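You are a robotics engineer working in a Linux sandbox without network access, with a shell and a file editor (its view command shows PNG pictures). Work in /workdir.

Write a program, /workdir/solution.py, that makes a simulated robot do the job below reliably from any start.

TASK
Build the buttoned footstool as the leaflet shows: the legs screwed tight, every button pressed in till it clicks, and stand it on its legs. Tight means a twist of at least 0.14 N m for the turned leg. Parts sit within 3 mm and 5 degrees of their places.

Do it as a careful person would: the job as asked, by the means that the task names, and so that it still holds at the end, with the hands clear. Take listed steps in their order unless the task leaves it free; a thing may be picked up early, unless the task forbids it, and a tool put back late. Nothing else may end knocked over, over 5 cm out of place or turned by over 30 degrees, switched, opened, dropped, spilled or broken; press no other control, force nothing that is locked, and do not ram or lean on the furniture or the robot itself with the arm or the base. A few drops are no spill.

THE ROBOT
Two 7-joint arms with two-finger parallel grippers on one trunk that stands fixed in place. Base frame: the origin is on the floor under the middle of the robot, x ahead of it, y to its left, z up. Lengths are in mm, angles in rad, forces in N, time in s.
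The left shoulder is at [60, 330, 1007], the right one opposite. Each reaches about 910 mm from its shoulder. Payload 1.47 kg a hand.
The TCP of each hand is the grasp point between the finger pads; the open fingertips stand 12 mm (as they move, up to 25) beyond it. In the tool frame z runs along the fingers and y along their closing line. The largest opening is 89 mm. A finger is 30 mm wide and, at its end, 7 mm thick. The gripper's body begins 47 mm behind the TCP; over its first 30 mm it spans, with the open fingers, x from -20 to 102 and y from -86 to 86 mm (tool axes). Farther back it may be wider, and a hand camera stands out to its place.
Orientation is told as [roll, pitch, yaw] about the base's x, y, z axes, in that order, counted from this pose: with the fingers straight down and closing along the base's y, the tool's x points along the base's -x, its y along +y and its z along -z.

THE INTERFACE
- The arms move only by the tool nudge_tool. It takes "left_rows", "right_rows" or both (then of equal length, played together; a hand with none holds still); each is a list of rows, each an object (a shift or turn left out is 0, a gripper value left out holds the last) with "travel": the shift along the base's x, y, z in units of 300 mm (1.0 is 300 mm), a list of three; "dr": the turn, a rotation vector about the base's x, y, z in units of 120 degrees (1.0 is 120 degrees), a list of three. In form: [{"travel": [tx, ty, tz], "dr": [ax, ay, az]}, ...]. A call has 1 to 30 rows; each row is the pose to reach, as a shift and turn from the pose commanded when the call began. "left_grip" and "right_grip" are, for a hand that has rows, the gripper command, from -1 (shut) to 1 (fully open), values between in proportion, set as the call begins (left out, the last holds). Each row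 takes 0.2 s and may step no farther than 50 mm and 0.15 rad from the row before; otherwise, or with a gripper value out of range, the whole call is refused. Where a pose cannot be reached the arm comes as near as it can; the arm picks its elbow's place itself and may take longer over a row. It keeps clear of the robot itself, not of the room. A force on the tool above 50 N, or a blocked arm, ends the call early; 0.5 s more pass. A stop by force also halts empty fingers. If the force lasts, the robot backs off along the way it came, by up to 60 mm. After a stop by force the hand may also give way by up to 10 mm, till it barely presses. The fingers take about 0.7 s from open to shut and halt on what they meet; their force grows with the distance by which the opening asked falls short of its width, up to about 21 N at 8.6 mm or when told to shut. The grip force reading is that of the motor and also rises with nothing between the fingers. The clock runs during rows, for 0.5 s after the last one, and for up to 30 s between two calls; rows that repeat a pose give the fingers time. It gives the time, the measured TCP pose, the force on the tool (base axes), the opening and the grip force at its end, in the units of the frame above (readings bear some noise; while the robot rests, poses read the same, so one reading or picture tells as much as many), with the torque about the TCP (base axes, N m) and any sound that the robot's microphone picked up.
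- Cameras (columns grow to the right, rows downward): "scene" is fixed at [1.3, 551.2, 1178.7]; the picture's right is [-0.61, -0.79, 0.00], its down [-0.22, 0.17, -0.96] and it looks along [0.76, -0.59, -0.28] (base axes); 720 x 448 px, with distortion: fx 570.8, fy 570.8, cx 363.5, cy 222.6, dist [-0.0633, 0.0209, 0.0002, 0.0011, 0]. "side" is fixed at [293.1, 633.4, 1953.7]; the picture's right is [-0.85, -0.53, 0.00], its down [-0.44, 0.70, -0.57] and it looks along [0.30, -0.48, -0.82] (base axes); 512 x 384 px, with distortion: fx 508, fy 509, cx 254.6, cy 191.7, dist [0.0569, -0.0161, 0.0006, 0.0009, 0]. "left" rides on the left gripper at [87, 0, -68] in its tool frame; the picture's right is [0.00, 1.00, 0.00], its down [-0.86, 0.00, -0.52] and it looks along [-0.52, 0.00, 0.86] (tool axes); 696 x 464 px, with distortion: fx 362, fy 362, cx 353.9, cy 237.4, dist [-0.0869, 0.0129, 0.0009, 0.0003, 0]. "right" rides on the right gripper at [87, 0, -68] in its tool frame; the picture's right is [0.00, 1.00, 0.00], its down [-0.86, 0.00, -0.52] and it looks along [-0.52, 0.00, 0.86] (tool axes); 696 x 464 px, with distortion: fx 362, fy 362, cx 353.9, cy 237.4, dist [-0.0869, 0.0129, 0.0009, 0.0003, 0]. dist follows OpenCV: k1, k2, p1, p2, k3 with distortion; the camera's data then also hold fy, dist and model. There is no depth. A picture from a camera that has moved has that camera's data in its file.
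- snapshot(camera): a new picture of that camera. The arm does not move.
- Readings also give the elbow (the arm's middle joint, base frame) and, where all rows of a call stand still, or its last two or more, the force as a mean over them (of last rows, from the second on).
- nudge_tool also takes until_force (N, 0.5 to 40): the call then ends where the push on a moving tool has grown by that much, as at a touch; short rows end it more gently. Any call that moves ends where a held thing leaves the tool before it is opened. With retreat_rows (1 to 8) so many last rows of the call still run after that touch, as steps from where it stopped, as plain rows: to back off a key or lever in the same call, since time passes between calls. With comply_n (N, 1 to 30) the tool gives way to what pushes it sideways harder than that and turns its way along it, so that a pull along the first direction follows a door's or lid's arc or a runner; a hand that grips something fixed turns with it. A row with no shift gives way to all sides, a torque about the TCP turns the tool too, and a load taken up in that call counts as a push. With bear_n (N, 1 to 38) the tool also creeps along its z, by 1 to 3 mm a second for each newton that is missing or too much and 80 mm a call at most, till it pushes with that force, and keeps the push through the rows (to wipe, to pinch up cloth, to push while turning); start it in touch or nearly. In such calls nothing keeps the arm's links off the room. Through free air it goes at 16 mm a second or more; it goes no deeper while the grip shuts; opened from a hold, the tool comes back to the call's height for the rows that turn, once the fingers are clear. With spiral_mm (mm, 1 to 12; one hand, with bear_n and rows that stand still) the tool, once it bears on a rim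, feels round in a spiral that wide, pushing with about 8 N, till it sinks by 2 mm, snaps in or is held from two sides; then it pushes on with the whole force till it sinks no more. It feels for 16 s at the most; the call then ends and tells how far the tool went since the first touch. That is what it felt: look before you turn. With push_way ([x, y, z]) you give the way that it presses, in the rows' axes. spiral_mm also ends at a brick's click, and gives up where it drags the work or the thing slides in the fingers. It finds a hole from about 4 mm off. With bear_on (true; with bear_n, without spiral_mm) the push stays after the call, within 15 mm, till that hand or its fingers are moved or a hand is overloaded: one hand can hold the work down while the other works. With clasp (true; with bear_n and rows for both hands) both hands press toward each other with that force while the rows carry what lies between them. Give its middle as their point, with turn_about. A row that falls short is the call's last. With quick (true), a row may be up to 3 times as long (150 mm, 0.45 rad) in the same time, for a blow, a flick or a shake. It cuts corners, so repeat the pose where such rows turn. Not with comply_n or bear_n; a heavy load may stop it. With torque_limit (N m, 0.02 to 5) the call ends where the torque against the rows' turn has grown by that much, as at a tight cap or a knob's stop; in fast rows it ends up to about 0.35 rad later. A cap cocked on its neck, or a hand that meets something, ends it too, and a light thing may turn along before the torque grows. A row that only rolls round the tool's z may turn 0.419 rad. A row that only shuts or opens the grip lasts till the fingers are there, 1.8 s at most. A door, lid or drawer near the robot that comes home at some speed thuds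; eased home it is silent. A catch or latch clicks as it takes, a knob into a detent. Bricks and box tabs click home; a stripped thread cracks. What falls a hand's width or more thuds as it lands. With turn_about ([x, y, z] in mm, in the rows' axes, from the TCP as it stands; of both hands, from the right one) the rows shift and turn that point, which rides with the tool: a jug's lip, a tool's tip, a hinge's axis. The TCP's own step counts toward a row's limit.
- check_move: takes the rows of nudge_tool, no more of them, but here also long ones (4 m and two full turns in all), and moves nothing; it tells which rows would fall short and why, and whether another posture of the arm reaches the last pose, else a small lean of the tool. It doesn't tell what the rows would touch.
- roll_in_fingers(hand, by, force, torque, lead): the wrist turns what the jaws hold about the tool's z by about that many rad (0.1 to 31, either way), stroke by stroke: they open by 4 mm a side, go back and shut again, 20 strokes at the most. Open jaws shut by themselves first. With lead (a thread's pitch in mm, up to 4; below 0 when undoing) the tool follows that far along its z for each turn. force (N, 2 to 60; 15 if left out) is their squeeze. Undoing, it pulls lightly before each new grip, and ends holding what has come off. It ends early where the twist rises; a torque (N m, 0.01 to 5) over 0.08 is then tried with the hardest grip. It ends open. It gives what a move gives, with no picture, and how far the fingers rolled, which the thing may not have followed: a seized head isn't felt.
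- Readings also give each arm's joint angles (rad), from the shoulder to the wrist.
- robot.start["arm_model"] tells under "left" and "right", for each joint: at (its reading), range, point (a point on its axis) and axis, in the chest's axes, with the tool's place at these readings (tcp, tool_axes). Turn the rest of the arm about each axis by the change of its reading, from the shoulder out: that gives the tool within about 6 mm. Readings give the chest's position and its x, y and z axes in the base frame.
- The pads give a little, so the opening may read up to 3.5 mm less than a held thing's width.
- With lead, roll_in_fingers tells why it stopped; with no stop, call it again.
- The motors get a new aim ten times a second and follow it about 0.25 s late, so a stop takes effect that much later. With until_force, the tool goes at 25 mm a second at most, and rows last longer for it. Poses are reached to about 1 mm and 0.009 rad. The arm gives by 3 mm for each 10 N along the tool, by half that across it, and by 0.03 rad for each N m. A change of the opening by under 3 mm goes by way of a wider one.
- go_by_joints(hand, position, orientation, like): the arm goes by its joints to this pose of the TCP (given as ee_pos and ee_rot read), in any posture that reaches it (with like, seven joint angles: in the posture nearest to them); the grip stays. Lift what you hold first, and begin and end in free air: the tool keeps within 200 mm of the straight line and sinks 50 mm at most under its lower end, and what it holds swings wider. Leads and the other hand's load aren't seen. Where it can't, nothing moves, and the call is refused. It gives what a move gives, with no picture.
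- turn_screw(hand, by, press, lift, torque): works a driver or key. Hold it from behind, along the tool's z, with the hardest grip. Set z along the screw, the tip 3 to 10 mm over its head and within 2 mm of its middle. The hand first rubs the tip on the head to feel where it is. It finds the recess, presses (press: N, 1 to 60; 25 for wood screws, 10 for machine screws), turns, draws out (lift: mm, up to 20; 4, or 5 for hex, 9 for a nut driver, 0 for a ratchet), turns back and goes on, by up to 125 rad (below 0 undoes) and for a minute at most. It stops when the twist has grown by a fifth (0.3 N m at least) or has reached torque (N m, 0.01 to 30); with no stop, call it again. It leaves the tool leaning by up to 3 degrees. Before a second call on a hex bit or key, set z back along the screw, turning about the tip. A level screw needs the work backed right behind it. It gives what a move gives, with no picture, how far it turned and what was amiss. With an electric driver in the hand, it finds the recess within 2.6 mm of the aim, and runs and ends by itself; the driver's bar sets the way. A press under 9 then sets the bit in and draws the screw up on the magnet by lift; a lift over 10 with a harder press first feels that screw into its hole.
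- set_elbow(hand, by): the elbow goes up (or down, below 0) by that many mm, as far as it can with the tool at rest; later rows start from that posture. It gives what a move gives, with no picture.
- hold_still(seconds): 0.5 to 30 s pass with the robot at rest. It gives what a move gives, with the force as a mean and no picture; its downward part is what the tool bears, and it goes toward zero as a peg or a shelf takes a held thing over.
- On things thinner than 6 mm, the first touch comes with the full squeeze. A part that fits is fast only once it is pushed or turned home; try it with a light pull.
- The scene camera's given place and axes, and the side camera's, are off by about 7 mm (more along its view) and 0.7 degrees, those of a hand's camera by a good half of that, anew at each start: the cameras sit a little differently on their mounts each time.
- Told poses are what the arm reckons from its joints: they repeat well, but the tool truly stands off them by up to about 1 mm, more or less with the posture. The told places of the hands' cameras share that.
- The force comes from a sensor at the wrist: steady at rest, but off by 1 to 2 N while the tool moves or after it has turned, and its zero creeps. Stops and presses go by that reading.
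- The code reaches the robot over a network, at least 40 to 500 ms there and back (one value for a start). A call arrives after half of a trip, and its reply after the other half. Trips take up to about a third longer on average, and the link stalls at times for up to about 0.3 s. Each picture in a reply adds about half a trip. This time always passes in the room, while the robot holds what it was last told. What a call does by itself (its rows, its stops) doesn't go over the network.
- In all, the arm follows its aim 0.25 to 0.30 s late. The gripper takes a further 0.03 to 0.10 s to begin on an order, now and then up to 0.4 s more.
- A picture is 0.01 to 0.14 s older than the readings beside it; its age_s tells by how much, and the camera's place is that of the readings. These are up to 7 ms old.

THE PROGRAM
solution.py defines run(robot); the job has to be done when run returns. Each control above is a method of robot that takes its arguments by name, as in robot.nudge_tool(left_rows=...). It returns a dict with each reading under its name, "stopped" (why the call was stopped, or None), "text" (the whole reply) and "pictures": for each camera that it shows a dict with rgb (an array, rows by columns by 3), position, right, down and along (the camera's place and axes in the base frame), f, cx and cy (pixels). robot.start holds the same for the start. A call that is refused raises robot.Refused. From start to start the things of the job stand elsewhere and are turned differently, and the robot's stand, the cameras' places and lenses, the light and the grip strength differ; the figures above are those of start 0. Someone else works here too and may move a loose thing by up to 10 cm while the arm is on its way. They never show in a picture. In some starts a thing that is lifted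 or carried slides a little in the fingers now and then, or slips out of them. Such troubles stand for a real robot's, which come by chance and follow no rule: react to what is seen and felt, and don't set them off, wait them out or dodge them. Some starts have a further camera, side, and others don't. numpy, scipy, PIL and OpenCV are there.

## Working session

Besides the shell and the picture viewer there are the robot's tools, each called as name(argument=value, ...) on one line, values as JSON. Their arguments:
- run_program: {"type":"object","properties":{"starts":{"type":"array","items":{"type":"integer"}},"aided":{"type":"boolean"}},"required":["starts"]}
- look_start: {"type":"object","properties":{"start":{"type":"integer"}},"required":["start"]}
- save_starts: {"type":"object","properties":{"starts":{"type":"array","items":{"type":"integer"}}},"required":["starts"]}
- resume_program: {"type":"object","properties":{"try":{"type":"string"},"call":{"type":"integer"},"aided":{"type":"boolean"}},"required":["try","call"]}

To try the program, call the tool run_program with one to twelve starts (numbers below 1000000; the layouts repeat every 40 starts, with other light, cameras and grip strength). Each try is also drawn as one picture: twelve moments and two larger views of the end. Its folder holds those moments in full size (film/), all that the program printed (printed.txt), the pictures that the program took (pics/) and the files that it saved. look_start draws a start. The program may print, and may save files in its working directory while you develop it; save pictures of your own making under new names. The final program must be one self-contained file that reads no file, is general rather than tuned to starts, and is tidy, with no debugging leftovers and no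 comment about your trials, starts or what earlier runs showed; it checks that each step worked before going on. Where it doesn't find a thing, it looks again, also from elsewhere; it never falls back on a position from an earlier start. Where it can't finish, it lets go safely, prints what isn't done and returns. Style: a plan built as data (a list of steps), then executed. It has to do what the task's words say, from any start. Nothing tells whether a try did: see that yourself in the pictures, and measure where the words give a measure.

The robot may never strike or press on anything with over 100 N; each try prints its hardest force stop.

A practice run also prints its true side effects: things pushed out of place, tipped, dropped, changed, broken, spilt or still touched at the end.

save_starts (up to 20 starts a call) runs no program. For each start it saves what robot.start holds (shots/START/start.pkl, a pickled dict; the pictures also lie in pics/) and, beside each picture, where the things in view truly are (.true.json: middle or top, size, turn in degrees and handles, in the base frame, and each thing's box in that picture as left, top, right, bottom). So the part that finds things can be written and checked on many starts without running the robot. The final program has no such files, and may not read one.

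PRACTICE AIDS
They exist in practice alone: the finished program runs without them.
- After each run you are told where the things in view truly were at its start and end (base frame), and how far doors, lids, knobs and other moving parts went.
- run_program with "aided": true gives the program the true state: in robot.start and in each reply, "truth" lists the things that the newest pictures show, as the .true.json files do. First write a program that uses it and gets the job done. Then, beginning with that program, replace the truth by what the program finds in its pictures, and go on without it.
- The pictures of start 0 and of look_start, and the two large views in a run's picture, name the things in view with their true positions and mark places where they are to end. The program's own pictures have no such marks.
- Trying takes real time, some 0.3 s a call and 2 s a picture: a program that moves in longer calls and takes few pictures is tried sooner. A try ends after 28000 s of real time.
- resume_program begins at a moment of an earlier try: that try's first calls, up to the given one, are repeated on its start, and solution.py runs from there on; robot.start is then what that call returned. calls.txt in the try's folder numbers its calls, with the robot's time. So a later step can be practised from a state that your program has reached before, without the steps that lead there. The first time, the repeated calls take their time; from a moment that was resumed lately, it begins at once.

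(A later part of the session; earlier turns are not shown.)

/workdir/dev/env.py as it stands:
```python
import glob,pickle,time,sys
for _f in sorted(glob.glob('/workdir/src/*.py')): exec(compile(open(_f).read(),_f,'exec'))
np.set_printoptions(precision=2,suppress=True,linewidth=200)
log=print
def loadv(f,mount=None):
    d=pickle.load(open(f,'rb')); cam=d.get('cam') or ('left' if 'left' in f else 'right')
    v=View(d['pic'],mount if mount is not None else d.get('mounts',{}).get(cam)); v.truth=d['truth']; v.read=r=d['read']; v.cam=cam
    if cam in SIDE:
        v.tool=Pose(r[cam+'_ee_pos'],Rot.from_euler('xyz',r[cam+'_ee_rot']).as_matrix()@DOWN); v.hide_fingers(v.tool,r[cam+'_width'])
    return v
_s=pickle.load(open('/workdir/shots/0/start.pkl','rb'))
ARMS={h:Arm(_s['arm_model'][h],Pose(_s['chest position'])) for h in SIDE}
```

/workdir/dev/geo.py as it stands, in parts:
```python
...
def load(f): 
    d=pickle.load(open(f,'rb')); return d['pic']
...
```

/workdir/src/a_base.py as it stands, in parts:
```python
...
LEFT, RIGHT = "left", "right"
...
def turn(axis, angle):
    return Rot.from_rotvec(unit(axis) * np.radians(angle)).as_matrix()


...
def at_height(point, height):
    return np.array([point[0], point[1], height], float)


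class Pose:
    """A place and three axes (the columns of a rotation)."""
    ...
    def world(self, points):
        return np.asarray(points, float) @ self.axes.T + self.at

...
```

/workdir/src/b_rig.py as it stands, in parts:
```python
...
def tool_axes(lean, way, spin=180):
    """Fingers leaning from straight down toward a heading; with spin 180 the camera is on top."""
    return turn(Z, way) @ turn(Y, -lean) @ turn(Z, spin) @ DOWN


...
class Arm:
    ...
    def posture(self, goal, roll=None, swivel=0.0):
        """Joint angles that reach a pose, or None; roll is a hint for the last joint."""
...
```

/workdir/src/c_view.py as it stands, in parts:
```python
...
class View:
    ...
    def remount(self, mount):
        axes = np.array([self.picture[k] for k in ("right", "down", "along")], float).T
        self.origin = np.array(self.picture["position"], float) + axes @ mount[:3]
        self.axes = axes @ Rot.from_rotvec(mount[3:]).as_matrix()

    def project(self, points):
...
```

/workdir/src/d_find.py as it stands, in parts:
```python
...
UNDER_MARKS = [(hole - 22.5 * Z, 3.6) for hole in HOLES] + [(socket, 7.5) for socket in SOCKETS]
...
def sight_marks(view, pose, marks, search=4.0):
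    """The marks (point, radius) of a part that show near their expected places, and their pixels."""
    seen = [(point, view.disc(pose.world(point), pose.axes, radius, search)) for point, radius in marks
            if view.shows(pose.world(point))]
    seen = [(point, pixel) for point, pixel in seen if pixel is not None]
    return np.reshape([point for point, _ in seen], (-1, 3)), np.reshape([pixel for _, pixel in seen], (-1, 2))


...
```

```bash
cd /workdir && cut -c1-230 runs/008_start0/log.txt | sed -n '20,200p'; for s in 1 5 12; do echo == $s; grep '#' runs/008_start$s/log.txt; done
```

```text
19 go_by L t 34.2 [659.9, 188.7, 980.3] F [-1.0, -0.3, -0.4] T [-0.02, -0.24, 0.04] w 88.8 g 0.0 q [0.3, 0.2, -0.0, 1.8, -0.1, 0.7, 0.3] ey 300
20 snap left
21 go_by L t 38.0 [699.8, 160.1, 960.1] F [-0.7, -0.4, -0.4] T [0.02, -0.16, 0.03] w 88.8 g 0.1 q [0.3, 0.5, -0.0, 1.5, 0.0, 0.9, 1.8] ey 282
22 snap left
23 go_by L t 41.8 [470.2, 270.0, 1020.3] F [-0.7, 0.1, -0.6] T [-0.09, -0.17, 0.01] w 88.8 g 0.1 q [0.1, -0.2, 0.0, 2.1, 0.0, 1.2, -0.4] ey 330
   # === STEP 1 set the first leg in call 23 t 41.8 cpu 3
24 go_by R t 46.2 [741.7, -183.7, 960.1] F [-0.7, 1.2, 1.0] T [-0.16, -0.12, -0.03] w 88.8 g 0.1 q [0.2, 0.6, 0.0, 1.3, -0.0, 1.0, 0.0] ey -290
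25 nudge R t 47.5 [741.4, -183.9, 915.1] F [-0.8, 1.4, 1.0] T [-0.19, -0.15, -0.04] w 50.0 g 0.0 q [0.2, 0.6, 0.0, 1.4, -0.0, 0.9, 0.0] ey -289
26 snap right
27 nudge R t 49.3 [742.4, -185.0, 870.5] F [-0.8, 1.4, 1.0] T [-0.18, -0.14, -0.04] w 50.0 g 0.2 q [0.2, 0.7, 0.0, 1.4, 0.0, 0.8, -0.0] ey -283
28 nudge R t 51.1 [742.4, -184.8, 870.7] F [-0.8, 1.8, 1.0] T [-0.17, -0.15, -0.04] w 25.6 g 20.7 q [0.2, 0.7, 0.0, 1.4, 0.0, 0.8, -0.0] ey -283
29 nudge R t 52.4 [741.9, -184.6, 888.0] F [-0.7, 1.3, 0.2] T [-0.17, -0.13, -0.04] w 25.2 g 20.7 q [0.2, 0.7, 0.0, 1.4, -0.0, 0.8, -0.0] ey -284
30 nudge R t 53.8 [741.8, -184.8, 933.4] F [-0.6, 1.3, -0.3] T [-0.18, -0.14, -0.03] w 25.2 g 21.3 q [0.2, 0.6, 0.0, 1.3, -0.0, 0.9, -0.0] ey -286
31 nudge R t 56.0 [676.4, -76.8, 937.2] F [-0.7, 1.2, 0.2] T [-0.16, -0.15, -0.04] w 25.2 g 21.0 q [0.3, 0.5, 0.1, 1.5, -0.0, 0.8, 0.0] ey -265
32 snap right
      TRUE turned leg (678.0, -78.0, 891.0) -81.0 180 [839.0, 944.0]
   # in hand [ 0.5   1.05 -0.25] [0. 0. 1.] 0.93
33 nudge R t 57.5 [676.9, -76.2, 910.3] F [-0.8, 1.3, 0.6] T [-0.19, -0.14, -0.03] w 25.2 g 20.5 q [0.3, 0.5, 0.1, 1.6, -0.0, 0.8, 0.0] ey -262
34 nudge R t 58.5 [676.8, -76.0, 910.5] F [-0.7, 1.2, 0.4] T [-0.17, -0.13, -0.03] w 25.2 g 20.7 q [0.3, 0.5, 0.1, 1.6, -0.0, 0.8, 0.0] ey -262
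35 nudge R t 59.4 [676.4, -77.1, 910.2] F [-0.6, 1.2, 0.3] T [-0.17, -0.12, -0.03] w 25.2 g 21.2 q [0.3, 0.5, 0.1, 1.6, -0.0, 0.8, 0.0] ey -263
36 nudge R t 61.0 [676.1, -76.6, 897.6] F [-0.1, 0.1, -0.6] T [0.0, 0.0, 0.0] w 25.2 g 20.5 q [0.3, 0.5, 0.1, 1.6, -0.1, 0.8, 0.0] ey -262
   # peck [0. 0. 0.] 9.58
37 nudge R t 62.8 [676.0, -76.7, 897.6] F [0.2, 0.0, -0.1] T [0.01, 0.03, 0.0] w 46.3 g 0.0 q [0.3, 0.5, 0.1, 1.6, -0.1, 0.8, 0.0] ey -262
38 nudge R t 64.0 [675.8, -76.4, 948.3] F [0.2, 0.0, -0.5] T [0.0, 0.02, 0.0] w 46.3 g 0.2 q [0.3, 0.5, 0.1, 1.5, -0.0, 0.9, 0.0] ey -266
   # === STEP 2 screw the first leg tight call 38 t 64.0 cpu 3
39 go_by R t 65.2 [677.6, -75.5, 945.8] F [0.2, 0.1, -0.1] T [-0.02, 0.02, 0.0] w 46.3 g 0.0 q [0.4, 0.6, 0.0, 1.3, -0.0, 1.1, 0.0] ey -251
40 snap right
      TRUE footstool frame (741.0, 24.0, 789.0) -91.0 180 [769.0, 809.0]
      TRUE turned leg (678.0, -77.0, 852.0) -80.0 180 [799.0, 904.0]
   # standing [101.54 -62.03   5.17] [-0.02 -0.    1.  ] 0.98
41 nudge R t 67.1 [677.5, -76.6, 894.9] F [0.1, 0.0, -0.4] T [-0.01, 0.0, 0.0] w 42.4 g 0.1 q [0.4, 0.8, 0.0, 1.1, -0.0, 1.2, 0.0] ey -238
42 nudge R t 68.0 [677.6, -76.6, 895.4] F [0.2, 0.0, -0.1] T [0.0, 0.03, 0.0] w 42.4 g 0.0 q [0.4, 0.8, 0.0, 1.1, -0.0, 1.2, 0.0] ey -238
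43 nudge R t 69.0 [678.2, -77.6, 895.3] F [0.2, 0.2, -0.1] T [-0.03, 0.03, 0.0] w 42.4 g 0.0 q [0.4, 0.8, 0.0, 1.1, -0.0, 1.2, 0.0] ey -239
44 nudge R t 70.0 [677.6, -76.4, 894.4] F [0.1, 0.2, -0.1] T [-0.03, 0.01, 0.0] w 42.4 g 0.0 q [0.4, 0.8, 0.0, 1.1, -0.0, 1.2, 0.0] ey -238
45 nudge R t 72.5 [677.8, -76.6, 895.2] F [0.7, -1.2, -0.9] T [0.17, 0.17, -0.03] w 42.4 g 0.1 q [0.1, 0.8, 0.5, 1.1, -0.4, 1.3, -2.7] ey -280
46 nudge R t 73.9 [677.8, -76.5, 895.0] F [0.1, -1.4, 1.0] T [0.17, 0.15, 0.0] w 26.0 g 8.4 q [0.1, 0.8, 0.5, 1.1, -0.4, 1.3, -2.7] ey -280
47 nudge R t 77.5 [677.8, -76.2, 894.3] F [0.4, -0.6, -0.6] T [0.11, 0.16, -0.05] w 25.6 g 7.8 q [0.6, 0.8, -0.4, 1.1, 0.3, 1.3, 2.7] ey -199
48 nudge R t 78.6 [678.0, -76.6, 894.4] F [0.7, -0.6, -0.6] T [0.07, 0.14, -0.01] w 37.9 g 0.0 q [0.7, 0.8, -0.5, 1.1, 0.3, 1.3, 2.7] ey -198
49 nudge R t 82.2 [677.7, -76.6, 894.6] F [1.3, -1.1, -0.9] T [0.15, 0.24, -0.01] w 37.9 g 0.1 q [0.1, 0.8, 0.5, 1.1, -0.4, 1.3, -2.7] ey -281
50 nudge R t 84.1 [677.8, -76.6, 894.8] F [0.9, -1.3, -0.9] T [0.2, 0.19, -0.02] w 25.6 g 6.6 q [0.1, 0.8, 0.5, 1.1, -0.4, 1.3, -2.7] ey -281
51 nudge R t 87.7 [677.7, -76.5, 894.1] F [0.4, -1.0, -0.5] T [0.1, 0.13, 0.02] w 25.2 g 5.7 q [0.6, 0.8, -0.4, 1.1, 0.3, 1.3, 2.7] ey -199
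52 nudge R t 88.9 [677.7, -76.5, 894.1] F [0.7, -0.9, -0.4] T [0.12, 0.15, -0.02] w 37.9 g 0.1 q [0.6, 0.8, -0.4, 1.1, 0.3, 1.3, 2.7] ey -199
53 nudge R t 92.4 [678.1, -77.0, 894.6] F [1.0, -1.5, -0.8] T [0.2, 0.2, -0.02] w 37.9 g 0.0 q [0.1, 0.8, 0.5, 1.1, -0.4, 1.3, -2.7] ey -281
54 nudge R t 93.8 [677.9, -76.8, 894.5] F [0.9, -1.7, -0.7] T [0.17, 0.19, -0.02] w 25.2 g 5.6 q [0.1, 0.8, 0.5, 1.1, -0.4, 1.3, -2.7] ey -281
55 nudge R t 98.2 [677.8, -77.2, 893.9] F [0.3, -0.5, -0.6] T [0.08, 0.11, -0.04] w 25.2 g 6.2 q [0.7, 0.8, -0.5, 1.1, 0.4, 1.3, 2.7] ey -195
56 nudge R t 100.1 [677.9, -77.3, 894.1] F [0.5, -0.8, -0.7] T [0.09, 0.11, -0.01] w 37.7 g 0.2 q [0.7, 0.8, -0.5, 1.1, 0.4, 1.3, 2.7] ey -195
57 nudge R t 103.7 [677.7, -76.4, 893.4] F [0.8, -1.3, -1.3] T [0.19, 0.2, -0.02] w 37.7 g 0.0 q [0.1, 0.8, 0.5, 1.1, -0.4, 1.3, -2.7] ey -280
58 nudge R t 105.0 [678.0, -76.8, 894.9] F [0.7, -2.2, -0.2] T [0.21, 0.18, 0.0] w 25.2 g 6.2 q [0.1, 0.8, 0.5, 1.1, -0.4, 1.3, -2.7] ey -280
59 nudge R t 108.6 [678.2, -77.1, 894.1] F [1.7, -1.0, -0.5] T [0.11, 0.03, -0.02] w 25.2 g 5.7 q [0.7, 0.8, -0.5, 1.1, 0.4, 1.3, 2.6] ey -195
60 nudge R t 109.8 [678.1, -77.1, 894.1] F [0.5, -0.6, -0.6] T [0.08, 0.11, -0.01] w 37.7 g 0.0 q [0.7, 0.8, -0.5, 1.1, 0.4, 1.3, 2.6] ey -195
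61 nudge R t 112.3 [678.6, -76.6, 894.5] F [0.4, 0.1, 0.0] T [-0.01, 0.06, 0.0] w 37.7 g 0.1 q [0.3, 0.8, 0.2, 1.1, -0.1, 1.2, -0.8] ey -252
62 roll_ R t 136.7 [677.6, -76.5, 894.6] F [0.0, 0.0, -0.5] T [0.01, 0.0, 0.01] w 37.9 g 0.0 q [0.5, 0.8, -0.1, 1.1, 0.1, 1.2, 1.0] ey -226
      ! fingers rolled: 2.653 | strokes: 4 | stopped: the twist at the wrist rose to the torque asked for
63 nudge R t 137.8 [677.6, -76.5, 894.5] F [0.1, 0.0, -0.6] T [0.01, 0.02, 0.01] w 50.0 g 0.0 q [0.5, 0.8, -0.1, 1.1, 0.1, 1.2, 1.0] ey -226
64 nudge R t 139.2 [677.5, -75.6, 945.5] F [-0.1, -0.2, -0.7] T [0.02, 0.0, 0.0] w 50.0 g 0.1 q [0.5, 0.6, -0.1, 1.3, 0.1, 1.1, 1.0] ey -238
65 go_by R t 141.3 [677.9, -76.5, 961.4] F [0.1, -0.2, -0.1] T [0.04, 0.01, 0.01] w 50.0 g 0.1 q [0.4, 0.4, 0.0, 1.6, -0.0, 0.8, 0.0] ey -267
66 snap right
      TRUE footstool frame (740.0, 24.0, 789.0) -92.0 180 [769.0, 809.0]
      TRUE turned leg (675.0, -76.0, 847.0) -81.0 180 [794.0, 899.0]
      TRUE covered button (579.0, -86.0, 794.0) -91.0 2 [768.0, 819.0]
   # seated [101.77 -62.19   0.08] 1.0
   # === STEP 3 slide the frame a quarter round call 66 t 141.3 cpu 4
67 go_by R t 143.4 [469.7, -270.0, 1020.4] F [0.0, -0.3, 0.0] T [0.04, 0.01, 0.0] w 50.0 g 0.1 q [0.2, -0.2, -0.0, 2.1, -0.0, 1.2, -0.4] ey -335
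68 go_by L t 145.1 [705.5, 155.6, 968.5] F [-1.1, -0.3, -0.2] T [-0.03, -0.25, 0.03] w 88.8 g 0.1 q [0.3, 0.4, -0.0, 1.6, -0.1, 0.8, 0.3] ey 280
69 snap left
70 nudge L t 147.0 [735.0, 156.2, 853.2] F [-1.1, -0.7, -0.7] T [0.03, -0.26, 0.04] w 37.9 g 0.0 q [0.3, 0.7, -0.0, 1.5, -0.1, 0.6, 0.3] ey 269
71 nudge L t 148.4 [735.1, 155.6, 818.9] F [-1.1, -0.5, -0.2] T [0.0, -0.25, 0.04] w 37.9 g 0.0 q [0.3, 0.7, -0.0, 1.6, -0.1, 0.5, 0.4] ey 265
72 nudge L t 149.9 [734.6, 155.6, 818.7] F [-0.8, -0.7, -0.2] T [-0.01, -0.3, 0.07] w 18.1 g 20.5 q [0.3, 0.7, -0.0, 1.6, -0.1, 0.5, 0.4] ey 265
73 nudge L t 155.8 [619.3, -35.8, 819.8] F [-0.1, 0.6, -2.3] T [0.1, -0.24, 0.11] w 18.1 g 20.6 q [0.8, 1.2, -0.4, 0.6, 0.1, 1.6, 2.2] ey 136
74 nudge L t 157.2 [620.4, -36.4, 820.6] F [1.8, -0.3, 1.5] T [-0.01, -0.12, -0.04] w 37.2 g 0.1 q [0.8, 1.2, -0.4, 0.6, 0.1, 1.6, 2.2] ey 136
75 nudge L t 158.9 [618.7, -36.1, 853.1] F [-0.9, -0.4, -0.5] T [0.03, -0.18, -0.04] w 88.3 g 0.0 q [0.8, 1.3, -0.4, 0.4, 0.1, 1.7, 2.2] ey 142
      ! left hand out of reach, approached as far as the arm can: row 2 (row 2: the arm is stretched; short by 35.0 mm and 0.0 rad)
   # TROUBLE Trouble('a pose was out of reach') ['go', 'turn_frame', 'shift', 'move', 'move_both', 'follow']
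== 1
   # === STEP 0 find the parts call 0 t 0.0 cpu 0
   # === STEP 1 set the first leg in call 23 t 35.6 cpu 3
   # in hand [ 1.88  0.18 -0.23] [-0.01 -0.    1.  ] 0.93
   # peck [0. 0. 0.] 0.01
   # peck [1.3 0.  0. ] -0.6
   # peck [0.65 1.13 0.  ] -0.7
   # peck [-0.65  1.13  0.  ] 9.01
   # === STEP 2 screw the first leg tight call 53 t 69.5 cpu 4
   # standing [101.76 -62.04   5.4 ] [-0.03 -0.01  1.  ] 0.92
   # seated [101.81 -62.17   2.56] 0.98
   # === STEP 3 slide the frame a quarter round call 81 t 136.7 cpu 4
   # TROUBLE Trouble('a pose was out of reach') ['go', 'turn_frame', 'follow']
== 5
   # === STEP 0 find the parts call 0 t 0.0 cpu 0
   # === STEP 1 set the first leg in call 23 t 32.5 cpu 3
   # in hand [ 2.86  0.16 -0.32] [-0.02 -0.01  1.  ] 0.85
   # peck [0. 0. 0.] 0.71
   # peck [1.3 0.  0. ] 0.21
   # peck [0.65 1.13 0.  ] 0.11
   # peck [-0.65  1.13  0.  ] 0.11
   # peck [-1.3  0.   0. ] 8.31
   # === STEP 2 screw the first leg tight call 59 t 70.6 cpu 4
   # standing [-101.88   61.98    5.58] [-0.02 -0.01  1.  ] 0.94
   # seated [-101.93   62.18    2.14] 0.98
   # === STEP 3 slide the frame a quarter round call 87 t 137.7 cpu 4
   # TROUBLE Trouble('a pose was out of reach') ['go', 'turn_frame', 'follow']
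== 12
   # === STEP 0 find the parts call 0 t 0.0 cpu 0
   # === STEP 1 set the first leg in call 23 t 40.7 cpu 3
   # in hand [ 2.32  0.69 -0.39] [-0.01 -0.01  1.  ] 0.93
   # peck [0. 0. 0.] 0.18
   # peck [1.3 0.  0. ] -0.32
   # peck [0.65 1.13 0.  ] 0.88
   # peck [-0.65  1.13  0.  ] 9.58
   # === STEP 2 screw the first leg tight call 53 t 83.1 cpu 4
   # standing [101.87 -61.95   5.35] [-0.02 -0.01  1.  ] 0.97
   # seated [102.31 -62.14   2.35] 1.0
   # === STEP 3 slide the frame a quarter round call 78 t 157.0 cpu 4
   # TROUBLE Trouble('a pose was out of reach') ['go', 'turn_frame', 'shift', 'move', 'move_both', 'follow']
```

View /workdir/runs/008_start0/film.png

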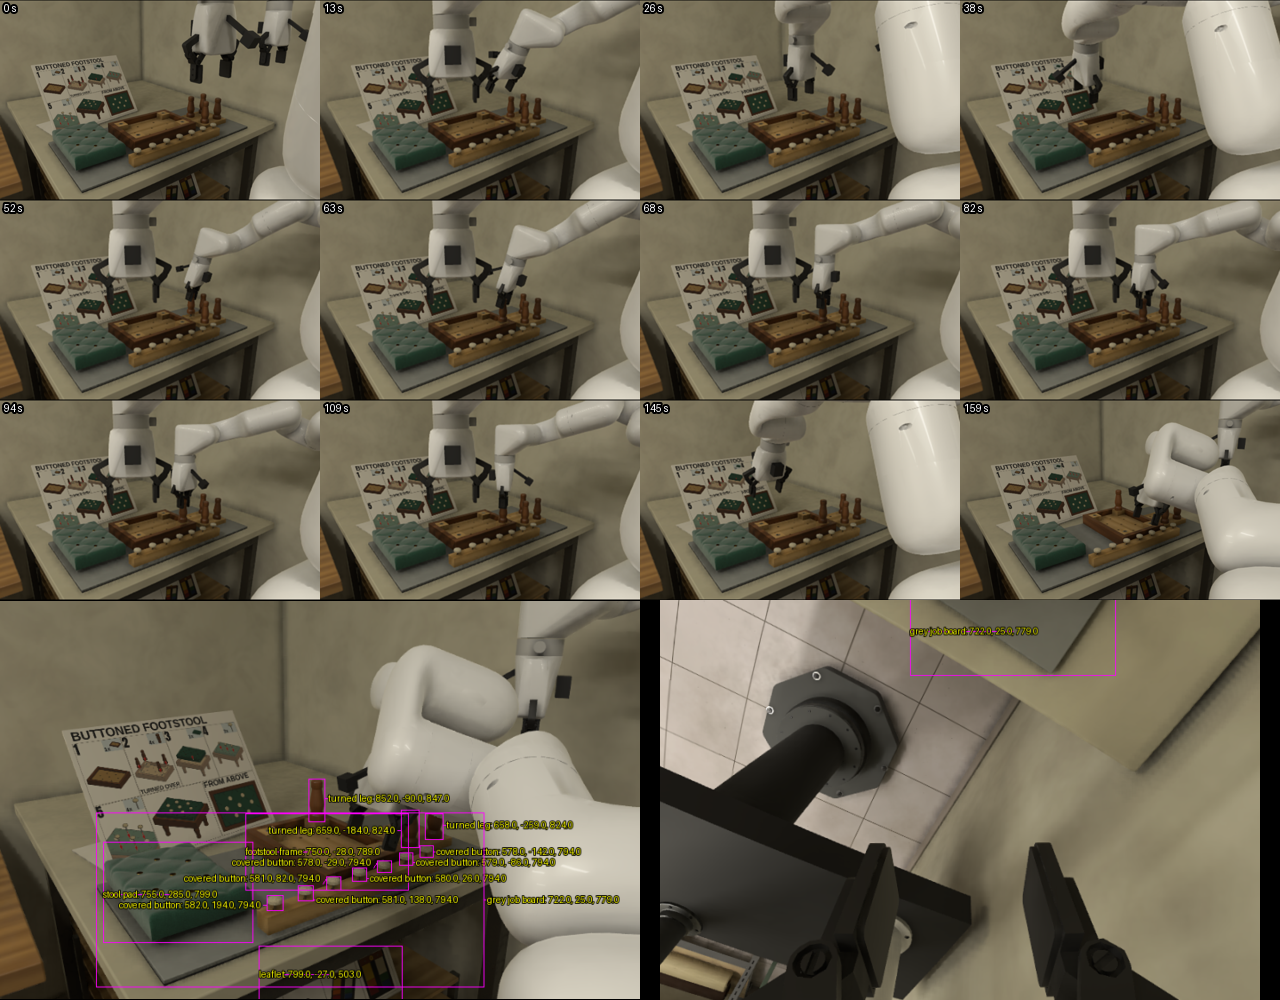

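```bash
cd /workdir && cat > dev/t4.py <<'EOF'
exec(open('dev/env.py').read())
for s in (0,1,5,12):
    d=f'runs/008_start{s}'
    st=pickle.load(open(d+'/state_1.pkl','rb'))
    fs=sorted(glob.glob(d+'/v*.pkl'))
    v=loadv(fs[0]); 
    tr=[t for t in v.truth if 'frame' in t['name']][0]
    print(s,np.array(st['job']['frame'][1]),tr['centre'],{h:np.r_[m[:3],np.degrees(m[3:])] for h,m in st['mounts'].items()})
    print('  legs',np.array(st['job']['legs']).round(1).tolist())
    frame=Pose(*st['job']['frame'][1:])
    for f in fs[:10]:
        v=loadv(f); v.remount(st['mounts'][v.cam])
        p,px=sight_marks(v,frame,UNDER_MARKS)
        r=v.project(frame.world(p))-px
        print('  ',v.cam,len(p),r.mean(0),r.std(0),v.picture.get('age_s'),v.focal,v.middle)
EOF
python3 dev/t4.py
```

```text
0 [741.25  25.04 810.98] [742.0, 25.0, 789.0] {'left': array([-2.82,  4.95, -2.34,  0.05, -0.51,  0.16]), 'right': array([2.19, 2.26, 2.67, 0.05, 0.2 , 0.3 ])}
  legs [[743.2, -183.6, 789.4], [658.9, -182.5, 789.8], [658.2, -257.3, 789.0], [743.2, -259.5, 788.4]]
   right 9 [-0.52  0.02] [0.41 0.23] 0.039 [362. 362.] [353.9 237.4]
   right 9 [-0.24  0.87] [0.28 0.42] 0.046 [362. 362.] [353.9 237.4]
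   right 11 [ 0.44 -0.69] [0.54 0.5 ] 0.038 [362. 362.] [353.9 237.4]
   right 8 [0.26 0.34] [0.13 0.26] 0.054 [362. 362.] [353.9 237.4]
   right 11 [-0.04 -0.24] [0.34 0.3 ] 0.039 [362. 362.] [353.9 237.4]
   left 10 [ 0.49 -0.15] [0.25 0.2 ] 0.036 [362. 362.] [353.9 237.4]
   left 10 [0.22 0.6 ] [0.15 0.12] 0.03 [362. 362.] [353.9 237.4]
   left 11 [-0.52 -0.45] [0.38 0.25] 0.034 [362. 362.] [353.9 237.4]
   left 9 [-0.22  0.3 ] [0.23 0.13] 0.039 [362. 362.] [353.9 237.4]
   left 11 [ 0.1  -0.16] [0.18 0.21] 0.035 [362. 362.] [353.9 237.4]
1 [741.78   7.41 809.27] [742.0, 8.0, 789.0] {'left': array([ 1.91,  0.94,  7.07, -0.  , -0.35, -0.1 ]), 'right': array([ 0.92,  2.15, -1.22, -0.42,  0.25,  0.05])}
  legs [[747.8, -202.7, 788.0], [662.4, -202.9, 788.3], [748.4, -278.8, 787.4], [662.9, -278.3, 787.9]]
   right 11 [ 0.46 -0.37] [0.16 0.19] 0.036 [362. 362.] [353.9 237.4]
   right 9 [-0.34 -0.21] [0.18 0.31] 0.042 [362. 362.] [353.9 237.4]
   right 11 [0.01 0.4 ] [0.22 0.2 ] 0.032 [362. 362.] [353.9 237.4]
   right 9 [-0.09 -0.28] [0.07 0.1 ] 0.039 [362. 362.] [353.9 237.4]
   right 11 [-0.09  0.32] [0.16 0.1 ] 0.051 [362. 362.] [353.9 237.4]
   left 11 [-0.41  0.33] [0.26 0.13] 0.044 [362. 362.] [353.9 237.4]
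   left 10 [-0.18 -0.22] [0.22 0.22] 0.049 [362. 362.] [353.9 237.4]
   left 11 [ 0.37 -0.09] [0.36 0.2 ] 0.03 [362. 362.] [353.9 237.4]
   left 9 [0.12 0.15] [0.14 0.1 ] 0.047 [362. 362.] [353.9 237.4]
   left 11 [ 0.08 -0.16] [0.15 0.23] 0.045 [362. 362.] [353.9 237.4]
5 [737.44 -12.57 810.56] [738.0, -13.0, 789.0] {'left': array([-1.84, -3.32, -5.05,  0.29, -0.12,  0.01]), 'right': array([ 1.81,  4.  ,  1.84,  0.19, -0.2 , -0.15])}
  legs [[666.8, -225.5, 788.7], [751.9, -222.0, 788.6], [670.2, -300.8, 788.9], [755.4, -297.9, 788.8]]
   right 11 [-0.13  0.09] [0.25 0.18] 0.105 [362. 362.] [353.9 237.4]
   right 10 [-0.18  0.3 ] [0.23 0.29] 0.096 [362. 362.] [353.9 237.4]
   right 11 [ 0.1  -0.37] [0.21 0.15] 0.086 [362. 362.] [353.9 237.4]
   right 9 [-0.2   0.32] [0.15 0.08] 0.101 [362. 362.] [353.9 237.4]
   right 11 [ 0.34 -0.23] [0.25 0.12] 0.09 [362. 362.] [353.9 237.4]
   left 11 [0.05 0.23] [0.18 0.19] 0.108 [362. 362.] [353.9 237.4]
   left 10 [-0.    0.54] [0.28 0.55] 0.119 [362. 362.] [353.9 237.4]
   left 11 [ 0.22 -0.95] [0.31 0.26] 0.109 [362. 362.] [353.9 237.4]
   left 9 [0.07 0.56] [0.19 0.26] 0.104 [362. 362.] [353.9 237.4]
   left 11 [-0.37 -0.28] [0.26 0.27] 0.093 [362. 362.] [353.9 237.4]
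12 [730.68  35.88 809.33] [730.0, 35.0, 789.0] {'left': array([-1.05, -0.34, -3.25, -0.1 ,  0.33,  0.19]), 'right': array([ 7.22, -1.43, -3.05, -0.23,  0.  , -0.31])}
  legs [[730.3, -174.2, 787.9], [645.3, -172.2, 787.9], [643.1, -246.8, 787.6], [728.6, -249.3, 787.8]]
   right 9 [-0.14  0.11] [0.23 0.09] 0.117 [362. 362.] [353.9 237.4]
   right 9 [0.27 0.23] [0.08 0.22] 0.112 [362. 362.] [353.9 237.4]
   right 11 [-0.19 -0.34] [0.12 0.14] 0.125 [362. 362.] [353.9 237.4]
   right 8 [-0.11  0.04] [0.24 0.12] 0.113 [362. 362.] [353.9 237.4]
   right 11 [0.21 0.03] [0.13 0.08] 0.125 [362. 362.] [353.9 237.4]
   left 10 [ 0.   -0.09] [0.15 0.2 ] 0.134 [362. 362.] [353.9 237.4]
   left 11 [ 0.02 -0.1 ] [0.14 0.2 ] 0.129 [362. 362.] [353.9 237.4]
   left 11 [-0.03  0.44] [0.17 0.05] 0.118 [362. 362.] [353.9 237.4]
   left 10 [ 0.   -0.11] [0.22 0.08] 0.123 [362. 362.] [353.9 237.4]
   left 11 [-0.02 -0.14] [0.11 0.23] 0.117 [362. 362.] [353.9 237.4]
```

```bash
cd /workdir && grep -h "rolled" runs/008_start*/log.txt; grep -h "TRUE turned" runs/008_start{1,5,12}/log.txt; sed -n '/STEP 1/,/STEP 2/p' runs/008_start12/log.txt | cut -c1-150; cat > dev/t5.py <<'EOF'
exec(open('dev/env.py').read())
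A=ARMS[LEFT]
print(A.low,A.high)
for z in (790,820,850,895,940,1000):
    row=[]
    for lean in (-10,0,10,20,30,45,60,90):
        lo,hi=400,1100
        for _ in range(9):
            m=(lo+hi)/2
            if A.posture(Pose(at_height(A.shoulder+m*turn(Z,-25)@X,z),tool_axes(lean,-25)),0) is None: hi=m
            else: lo=m
        row.append(round(lo))
    print(z,row)
EOF
python3 dev/t5.py
```

```text
      ! fingers rolled: 2.653 | strokes: 4 | stopped: the twist at the wrist rose to the torque asked for
      ! fingers rolled: 2.67 | strokes: 3 | stopped: the twist at the wrist rose to the torque asked for
      ! fingers rolled: 2.618 | strokes: 3 | stopped: the twist at the wrist rose to the torque asked for
      ! fingers rolled: 2.251 | strokes: 3 | stopped: the twist at the wrist rose to the torque asked for
      TRUE turned leg (681.0, -93.0, 891.0) -80.0 180 [838.0, 943.0]
      TRUE turned leg (681.0, -94.0, 852.0) -80.0 180 [799.0, 904.0]
      TRUE turned leg (663.0, -202.0, 824.0) -90.0 180 [772.0, 877.0]
      TRUE turned leg (679.0, -93.0, 847.0) -76.0 180 [794.0, 899.0]
      TRUE turned leg (682.0, -117.0, 892.0) -77.0 180 [839.0, 944.0]
      TRUE turned leg (680.0, -117.0, 852.0) -78.0 180 [799.0, 904.0]
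      TRUE turned leg (678.0, -116.0, 847.0) -78.0 180 [794.0, 899.0]
      TRUE turned leg (667.0, -64.0, 890.0) -81.0 180 [837.0, 943.0]
      TRUE turned leg (666.0, -64.0, 852.0) -81.0 180 [799.0, 904.0]
      TRUE turned leg (665.0, -63.0, 847.0) -78.0 180 [794.0, 899.0]
   # === STEP 1 set the first leg in call 23 t 40.7 cpu 3
24 go_by R t 45.1 [729.3, -174.5, 958.0] F [1.6, 0.7, 2.7] T [-0.3, 0.19, -0.14] w 88.8 g 0.0 q [0.2, 0.6, -0.0, 1.4, 0.0, 1.0, -0.0] ey -283
25 nudge R t 46.6 [728.6, -174.5, 914.0] F [1.2, 0.4, 2.8] T [-0.27, 0.15, -0.13] w 50.2 g 0.2 q [0.2, 0.6, -0.0, 1.4, 0.0, 0.8, -0.0] ey -281
26 snap right
27 nudge R t 48.5 [727.6, -175.6, 869.0] F [1.3, 0.4, 2.8] T [-0.26, 0.15, -0.12] w 50.2 g 0.1 q [0.2, 0.6, -0.0, 1.5, 0.0, 0.7, -0.0] ey -279
28 nudge R t 49.6 [727.1, -175.8, 868.9] F [1.2, 0.5, 2.7] T [-0.27, 0.13, -0.13] w 50.2 g 0.2 q [0.2, 0.6, -0.0, 1.5, 0.0, 0.7, -0.0] ey -279
29 nudge R t 50.6 [727.2, -174.4, 868.6] F [1.1, 0.5, 2.7] T [-0.27, 0.11, -0.13] w 50.2 g 0.1 q [0.2, 0.6, -0.0, 1.5, 0.0, 0.7, -0.0] ey -279
30 nudge R t 51.7 [727.9, -175.3, 868.9] F [1.2, 0.5, 2.8] T [-0.28, 0.15, -0.12] w 50.2 g 0.1 q [0.2, 0.7, -0.0, 1.5, 0.0, 0.7, -0.0] ey -279
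31 nudge R t 53.8 [727.9, -175.3, 868.8] F [1.2, 0.4, 2.9] T [-0.29, 0.13, -0.14] w 25.7 g 28.0 q [0.2, 0.7, -0.0, 1.5, 0.0, 0.7, -0.0] ey -279
32 nudge R t 55.2 [727.6, -175.1, 886.7] F [1.0, 0.5, 2.3] T [-0.26, 0.11, -0.13] w 25.7 g 27.4 q [0.2, 0.6, -0.0, 1.5, 0.0, 0.8, -0.0] ey -280
33 nudge R t 57.5 [727.6, -175.4, 930.6] F [1.3, 0.5, 2.2] T [-0.27, 0.14, -0.12] w 25.7 g 28.2 q [0.2, 0.6, -0.0, 1.4, 0.0, 0.9, -0.0] ey -283
34 nudge R t 59.8 [665.0, -65.2, 934.5] F [1.0, 0.6, 2.4] T [-0.3, 0.11, -0.12] w 25.7 g 28.5 q [0.4, 0.5, 0.1, 1.6, -0.0, 0.8, 0.0] ey -262
35 snap right
      TRUE turned leg (667.0, -64.0, 890.0) -81.0 180 [837.0, 943.0]
   # in hand [ 2.32  0.69 -0.39] [-0.01 -0.01  1.  ] 0.93
36 nudge R t 61.6 [664.6, -66.0, 908.5] F [1.1, 0.6, 2.5] T [-0.31, 0.14, -0.12] w 25.7 g 27.8 q [0.4, 0.5, 0.1, 1.6, -0.0, 0.8, 0.0] ey -260
37 nudge R t 63.0 [664.7, -65.7, 905.0] F [-0.5, 0.2, -0.4] T [-0.01, 0.03, -0.01] w 25.7 g 28.0 q [0.4, 0.5, 0.1, 1.6, -0.0, 0.8, 0.0] ey -259
      ! stopped in row 3 (right hand): touch
   # peck [0. 0. 0.] 0.18
38 nudge R t 64.2 [664.8, -65.7, 908.8] F [-0.2, 0.1, -0.7] T [0.0, -0.03, -0.01] w 25.7 g 28.0 q [0.4, 0.5, 0.1, 1.6, -0.0, 0.8, 0.0] ey -260
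39 nudge R t 65.2 [666.4, -66.2, 907.6] F [-0.1, 0.1, -0.6] T [-0.02, -0.02, -0.02] w 25.7 g 28.0 q [0.4, 0.5, 0.1, 1.6, -0.0, 0.8, 0.0] ey -260
40 nudge R t 66.3 [666.0, -66.1, 908.6] F [-0.1, 0.1, -0.7] T [-0.01, -0.02, -0.01] w 25.7 g 27.3 q [0.4, 0.5, 0.1, 1.6, -0.0, 0.8, 0.0] ey -260
41 nudge R t 67.7 [665.8, -64.9, 905.5] F [0.3, 0.0, 0.3] T [0.0, -0.02, 0.0] w 25.7 g 28.4 q [0.4, 0.5, 0.1, 1.6, -0.0, 0.8, 0.0] ey -259
      ! stopped in row 3 (right hand): touch
   # peck [1.3 0.  0. ] -0.32
42 nudge R t 68.8 [665.6, -65.0, 908.5] F [0.2, 0.0, -0.5] T [0.0, 0.04, 0.01] w 25.7 g 27.8 q [0.4, 0.5, 0.1, 1.6, -0.0, 0.8, 0.0] ey -259
43 nudge R t 69.8 [665.6, -65.1, 908.4] F [0.1, 0.0, -0.5] T [0.01, 0.01, 0.01] w 25.7 g 28.1 q [0.4, 0.5, 0.1, 1.6, -0.0, 0.8, 0.0] ey -259
44 nudge R t 70.9 [665.6, -65.0, 908.4] F [0.0, -0.1, -0.4] T [0.01, 0.01, 0.0] w 25.7 g 27.9 q [0.4, 0.5, 0.1, 1.6, -0.0, 0.8, 0.0] ey -259
45 nudge R t 71.9 [664.2, -64.7, 907.3] F [0.2, -0.1, -0.3] T [0.02, 0.04, 0.0] w 25.7 g 27.5 q [0.4, 0.5, 0.1, 1.6, -0.0, 0.8, 0.0] ey -259
46 nudge R t 73.3 [664.4, -65.1, 904.3] F [-0.1, 0.1, -0.6] T [-0.01, -0.02, -0.01] w 25.7 g 28.3 q [0.4, 0.5, 0.1, 1.6, -0.0, 0.8, 0.0] ey -259
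      ! stopped in row 3 (right hand): touch
   # peck [0.65 1.13 0.  ] 0.88
47 nudge R t 74.5 [664.9, -65.0, 909.1] F [0.0, -0.1, -1.0] T [0.01, -0.03, 0.01] w 25.7 g 27.9 q [0.4, 0.5, 0.1, 1.6, -0.0, 0.8, 0.0] ey -259
48 nudge R t 76.4 [663.4, -64.8, 908.7] F [-0.1, 0.1, -1.0] T [-0.02, -0.03, -0.01] w 25.7 g 28.4 q [0.4, 0.5, 0.1, 1.6, -0.0, 0.8, 0.0] ey -260
49 nudge R t 77.5 [664.3, -63.9, 908.5] F [0.0, 0.2, -1.0] T [-0.03, -0.02, -0.01] w 25.7 g 27.8 q [0.4, 0.5, 0.1, 1.6, -0.0, 0.8, 0.0] ey -259
50 nudge R t 78.5 [663.8, -65.6, 908.0] F [-0.1, 0.1, -0.8] T [-0.01, -0.02, -0.01] w 25.7 g 27.4 q [0.4, 0.5, 0.1, 1.6, -0.0, 0.8, 0.0] ey -260
51 nudge R t 80.2 [664.2, -65.7, 895.6] F [0.0, -0.2, -0.9] T [0.02, 0.0, 0.0] w 25.7 g 28.0 q [0.4, 0.5, 0.1, 1.6, -0.0, 0.7, 0.0] ey -259
   # peck [-0.65  1.13  0.  ] 9.58
52 nudge R t 81.8 [664.2, -65.6, 895.8] F [0.2, 0.0, -0.1] T [0.01, 0.02, 0.01] w 45.5 g 0.0 q [0.4, 0.5, 0.1, 1.6, -0.0, 0.7, 0.0] ey -259
53 nudge R t 83.1 [663.5, -65.7, 945.1] F [0.1, -0.1, -0.4] T [0.01, 0.0, 0.01] w 45.5 g 0.1 q [0.4, 0.5, 0.1, 1.6, -0.0, 0.9, 0.0] ey -263
   # === STEP 2 screw the first leg tight call 53 t 83.1 cpu 4
[-2.97 -1.94 -2.97  0.45 -2.97 -1.58 -2.97] [2.97 1.98 2.97 3.08 2.97 3.03 2.97]
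790 [680, 725, 766, 805, 838, 870, 881, 827]
820 [678, 723, 765, 805, 839, 874, 888, 840]
850 [673, 720, 764, 803, 838, 876, 894, 853]
895 [665, 712, 757, 798, 835, 877, 898, 868]
940 [653, 701, 746, 790, 829, 874, 900, 880]
1000 [631, 680, 728, 775, 816, 868, 899, 891]
```

```bash
cd /workdir
cat dev/mont.py; ls runs/008_start0/pics | head -30; python3 dev/mont.py my/m1.png 3 0.75 0 $(ls runs/008_start1/pics/*.png | sed -n '1,9p')
```

```text
import sys,cv2,numpy as np
# usage: mont.py out cols scale rot files...
out,cols,sc,rot=sys.argv[1],int(sys.argv[2]),float(sys.argv[3]),int(sys.argv[4])
ims=[cv2.imread(f) for f in sys.argv[5:]]
if rot: ims=[i[::-1,::-1] if i.shape[1]==696 else i for i in ims]
h=max(i.shape[0] for i in ims); w=max(i.shape[1] for i in ims)
ims=[cv2.resize(cv2.copyMakeBorder(i,0,h-i.shape[0],0,w-i.shape[1],0),None,fx=sc,fy=sc,interpolation=cv2.INTER_CUBIC if sc>1 else cv2.INTER_AREA) for i in ims]
while len(ims)%cols: ims.append(ims[0]*0)
cv2.imwrite(out,np.vstack([np.hstack(ims[r:r+cols]) for r in range(0,len(ims),cols)]))
000_left.json
000_left.png
000_right.json
000_right.png
000_scene.json
000_scene.png
000_side.json
000_side.png
004_right.json
004_right.png
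006_right.json
006_right.png
009_right.json
009_right.png
011_right.json
011_right.png
014_right.json
014_right.png
018_left.json
018_left.png
020_left.json
020_left.png
023_left.json
023_left.png
025_left.json
025_left.png
028_left.json
028_left.png
033_right.json
033_right.png
```

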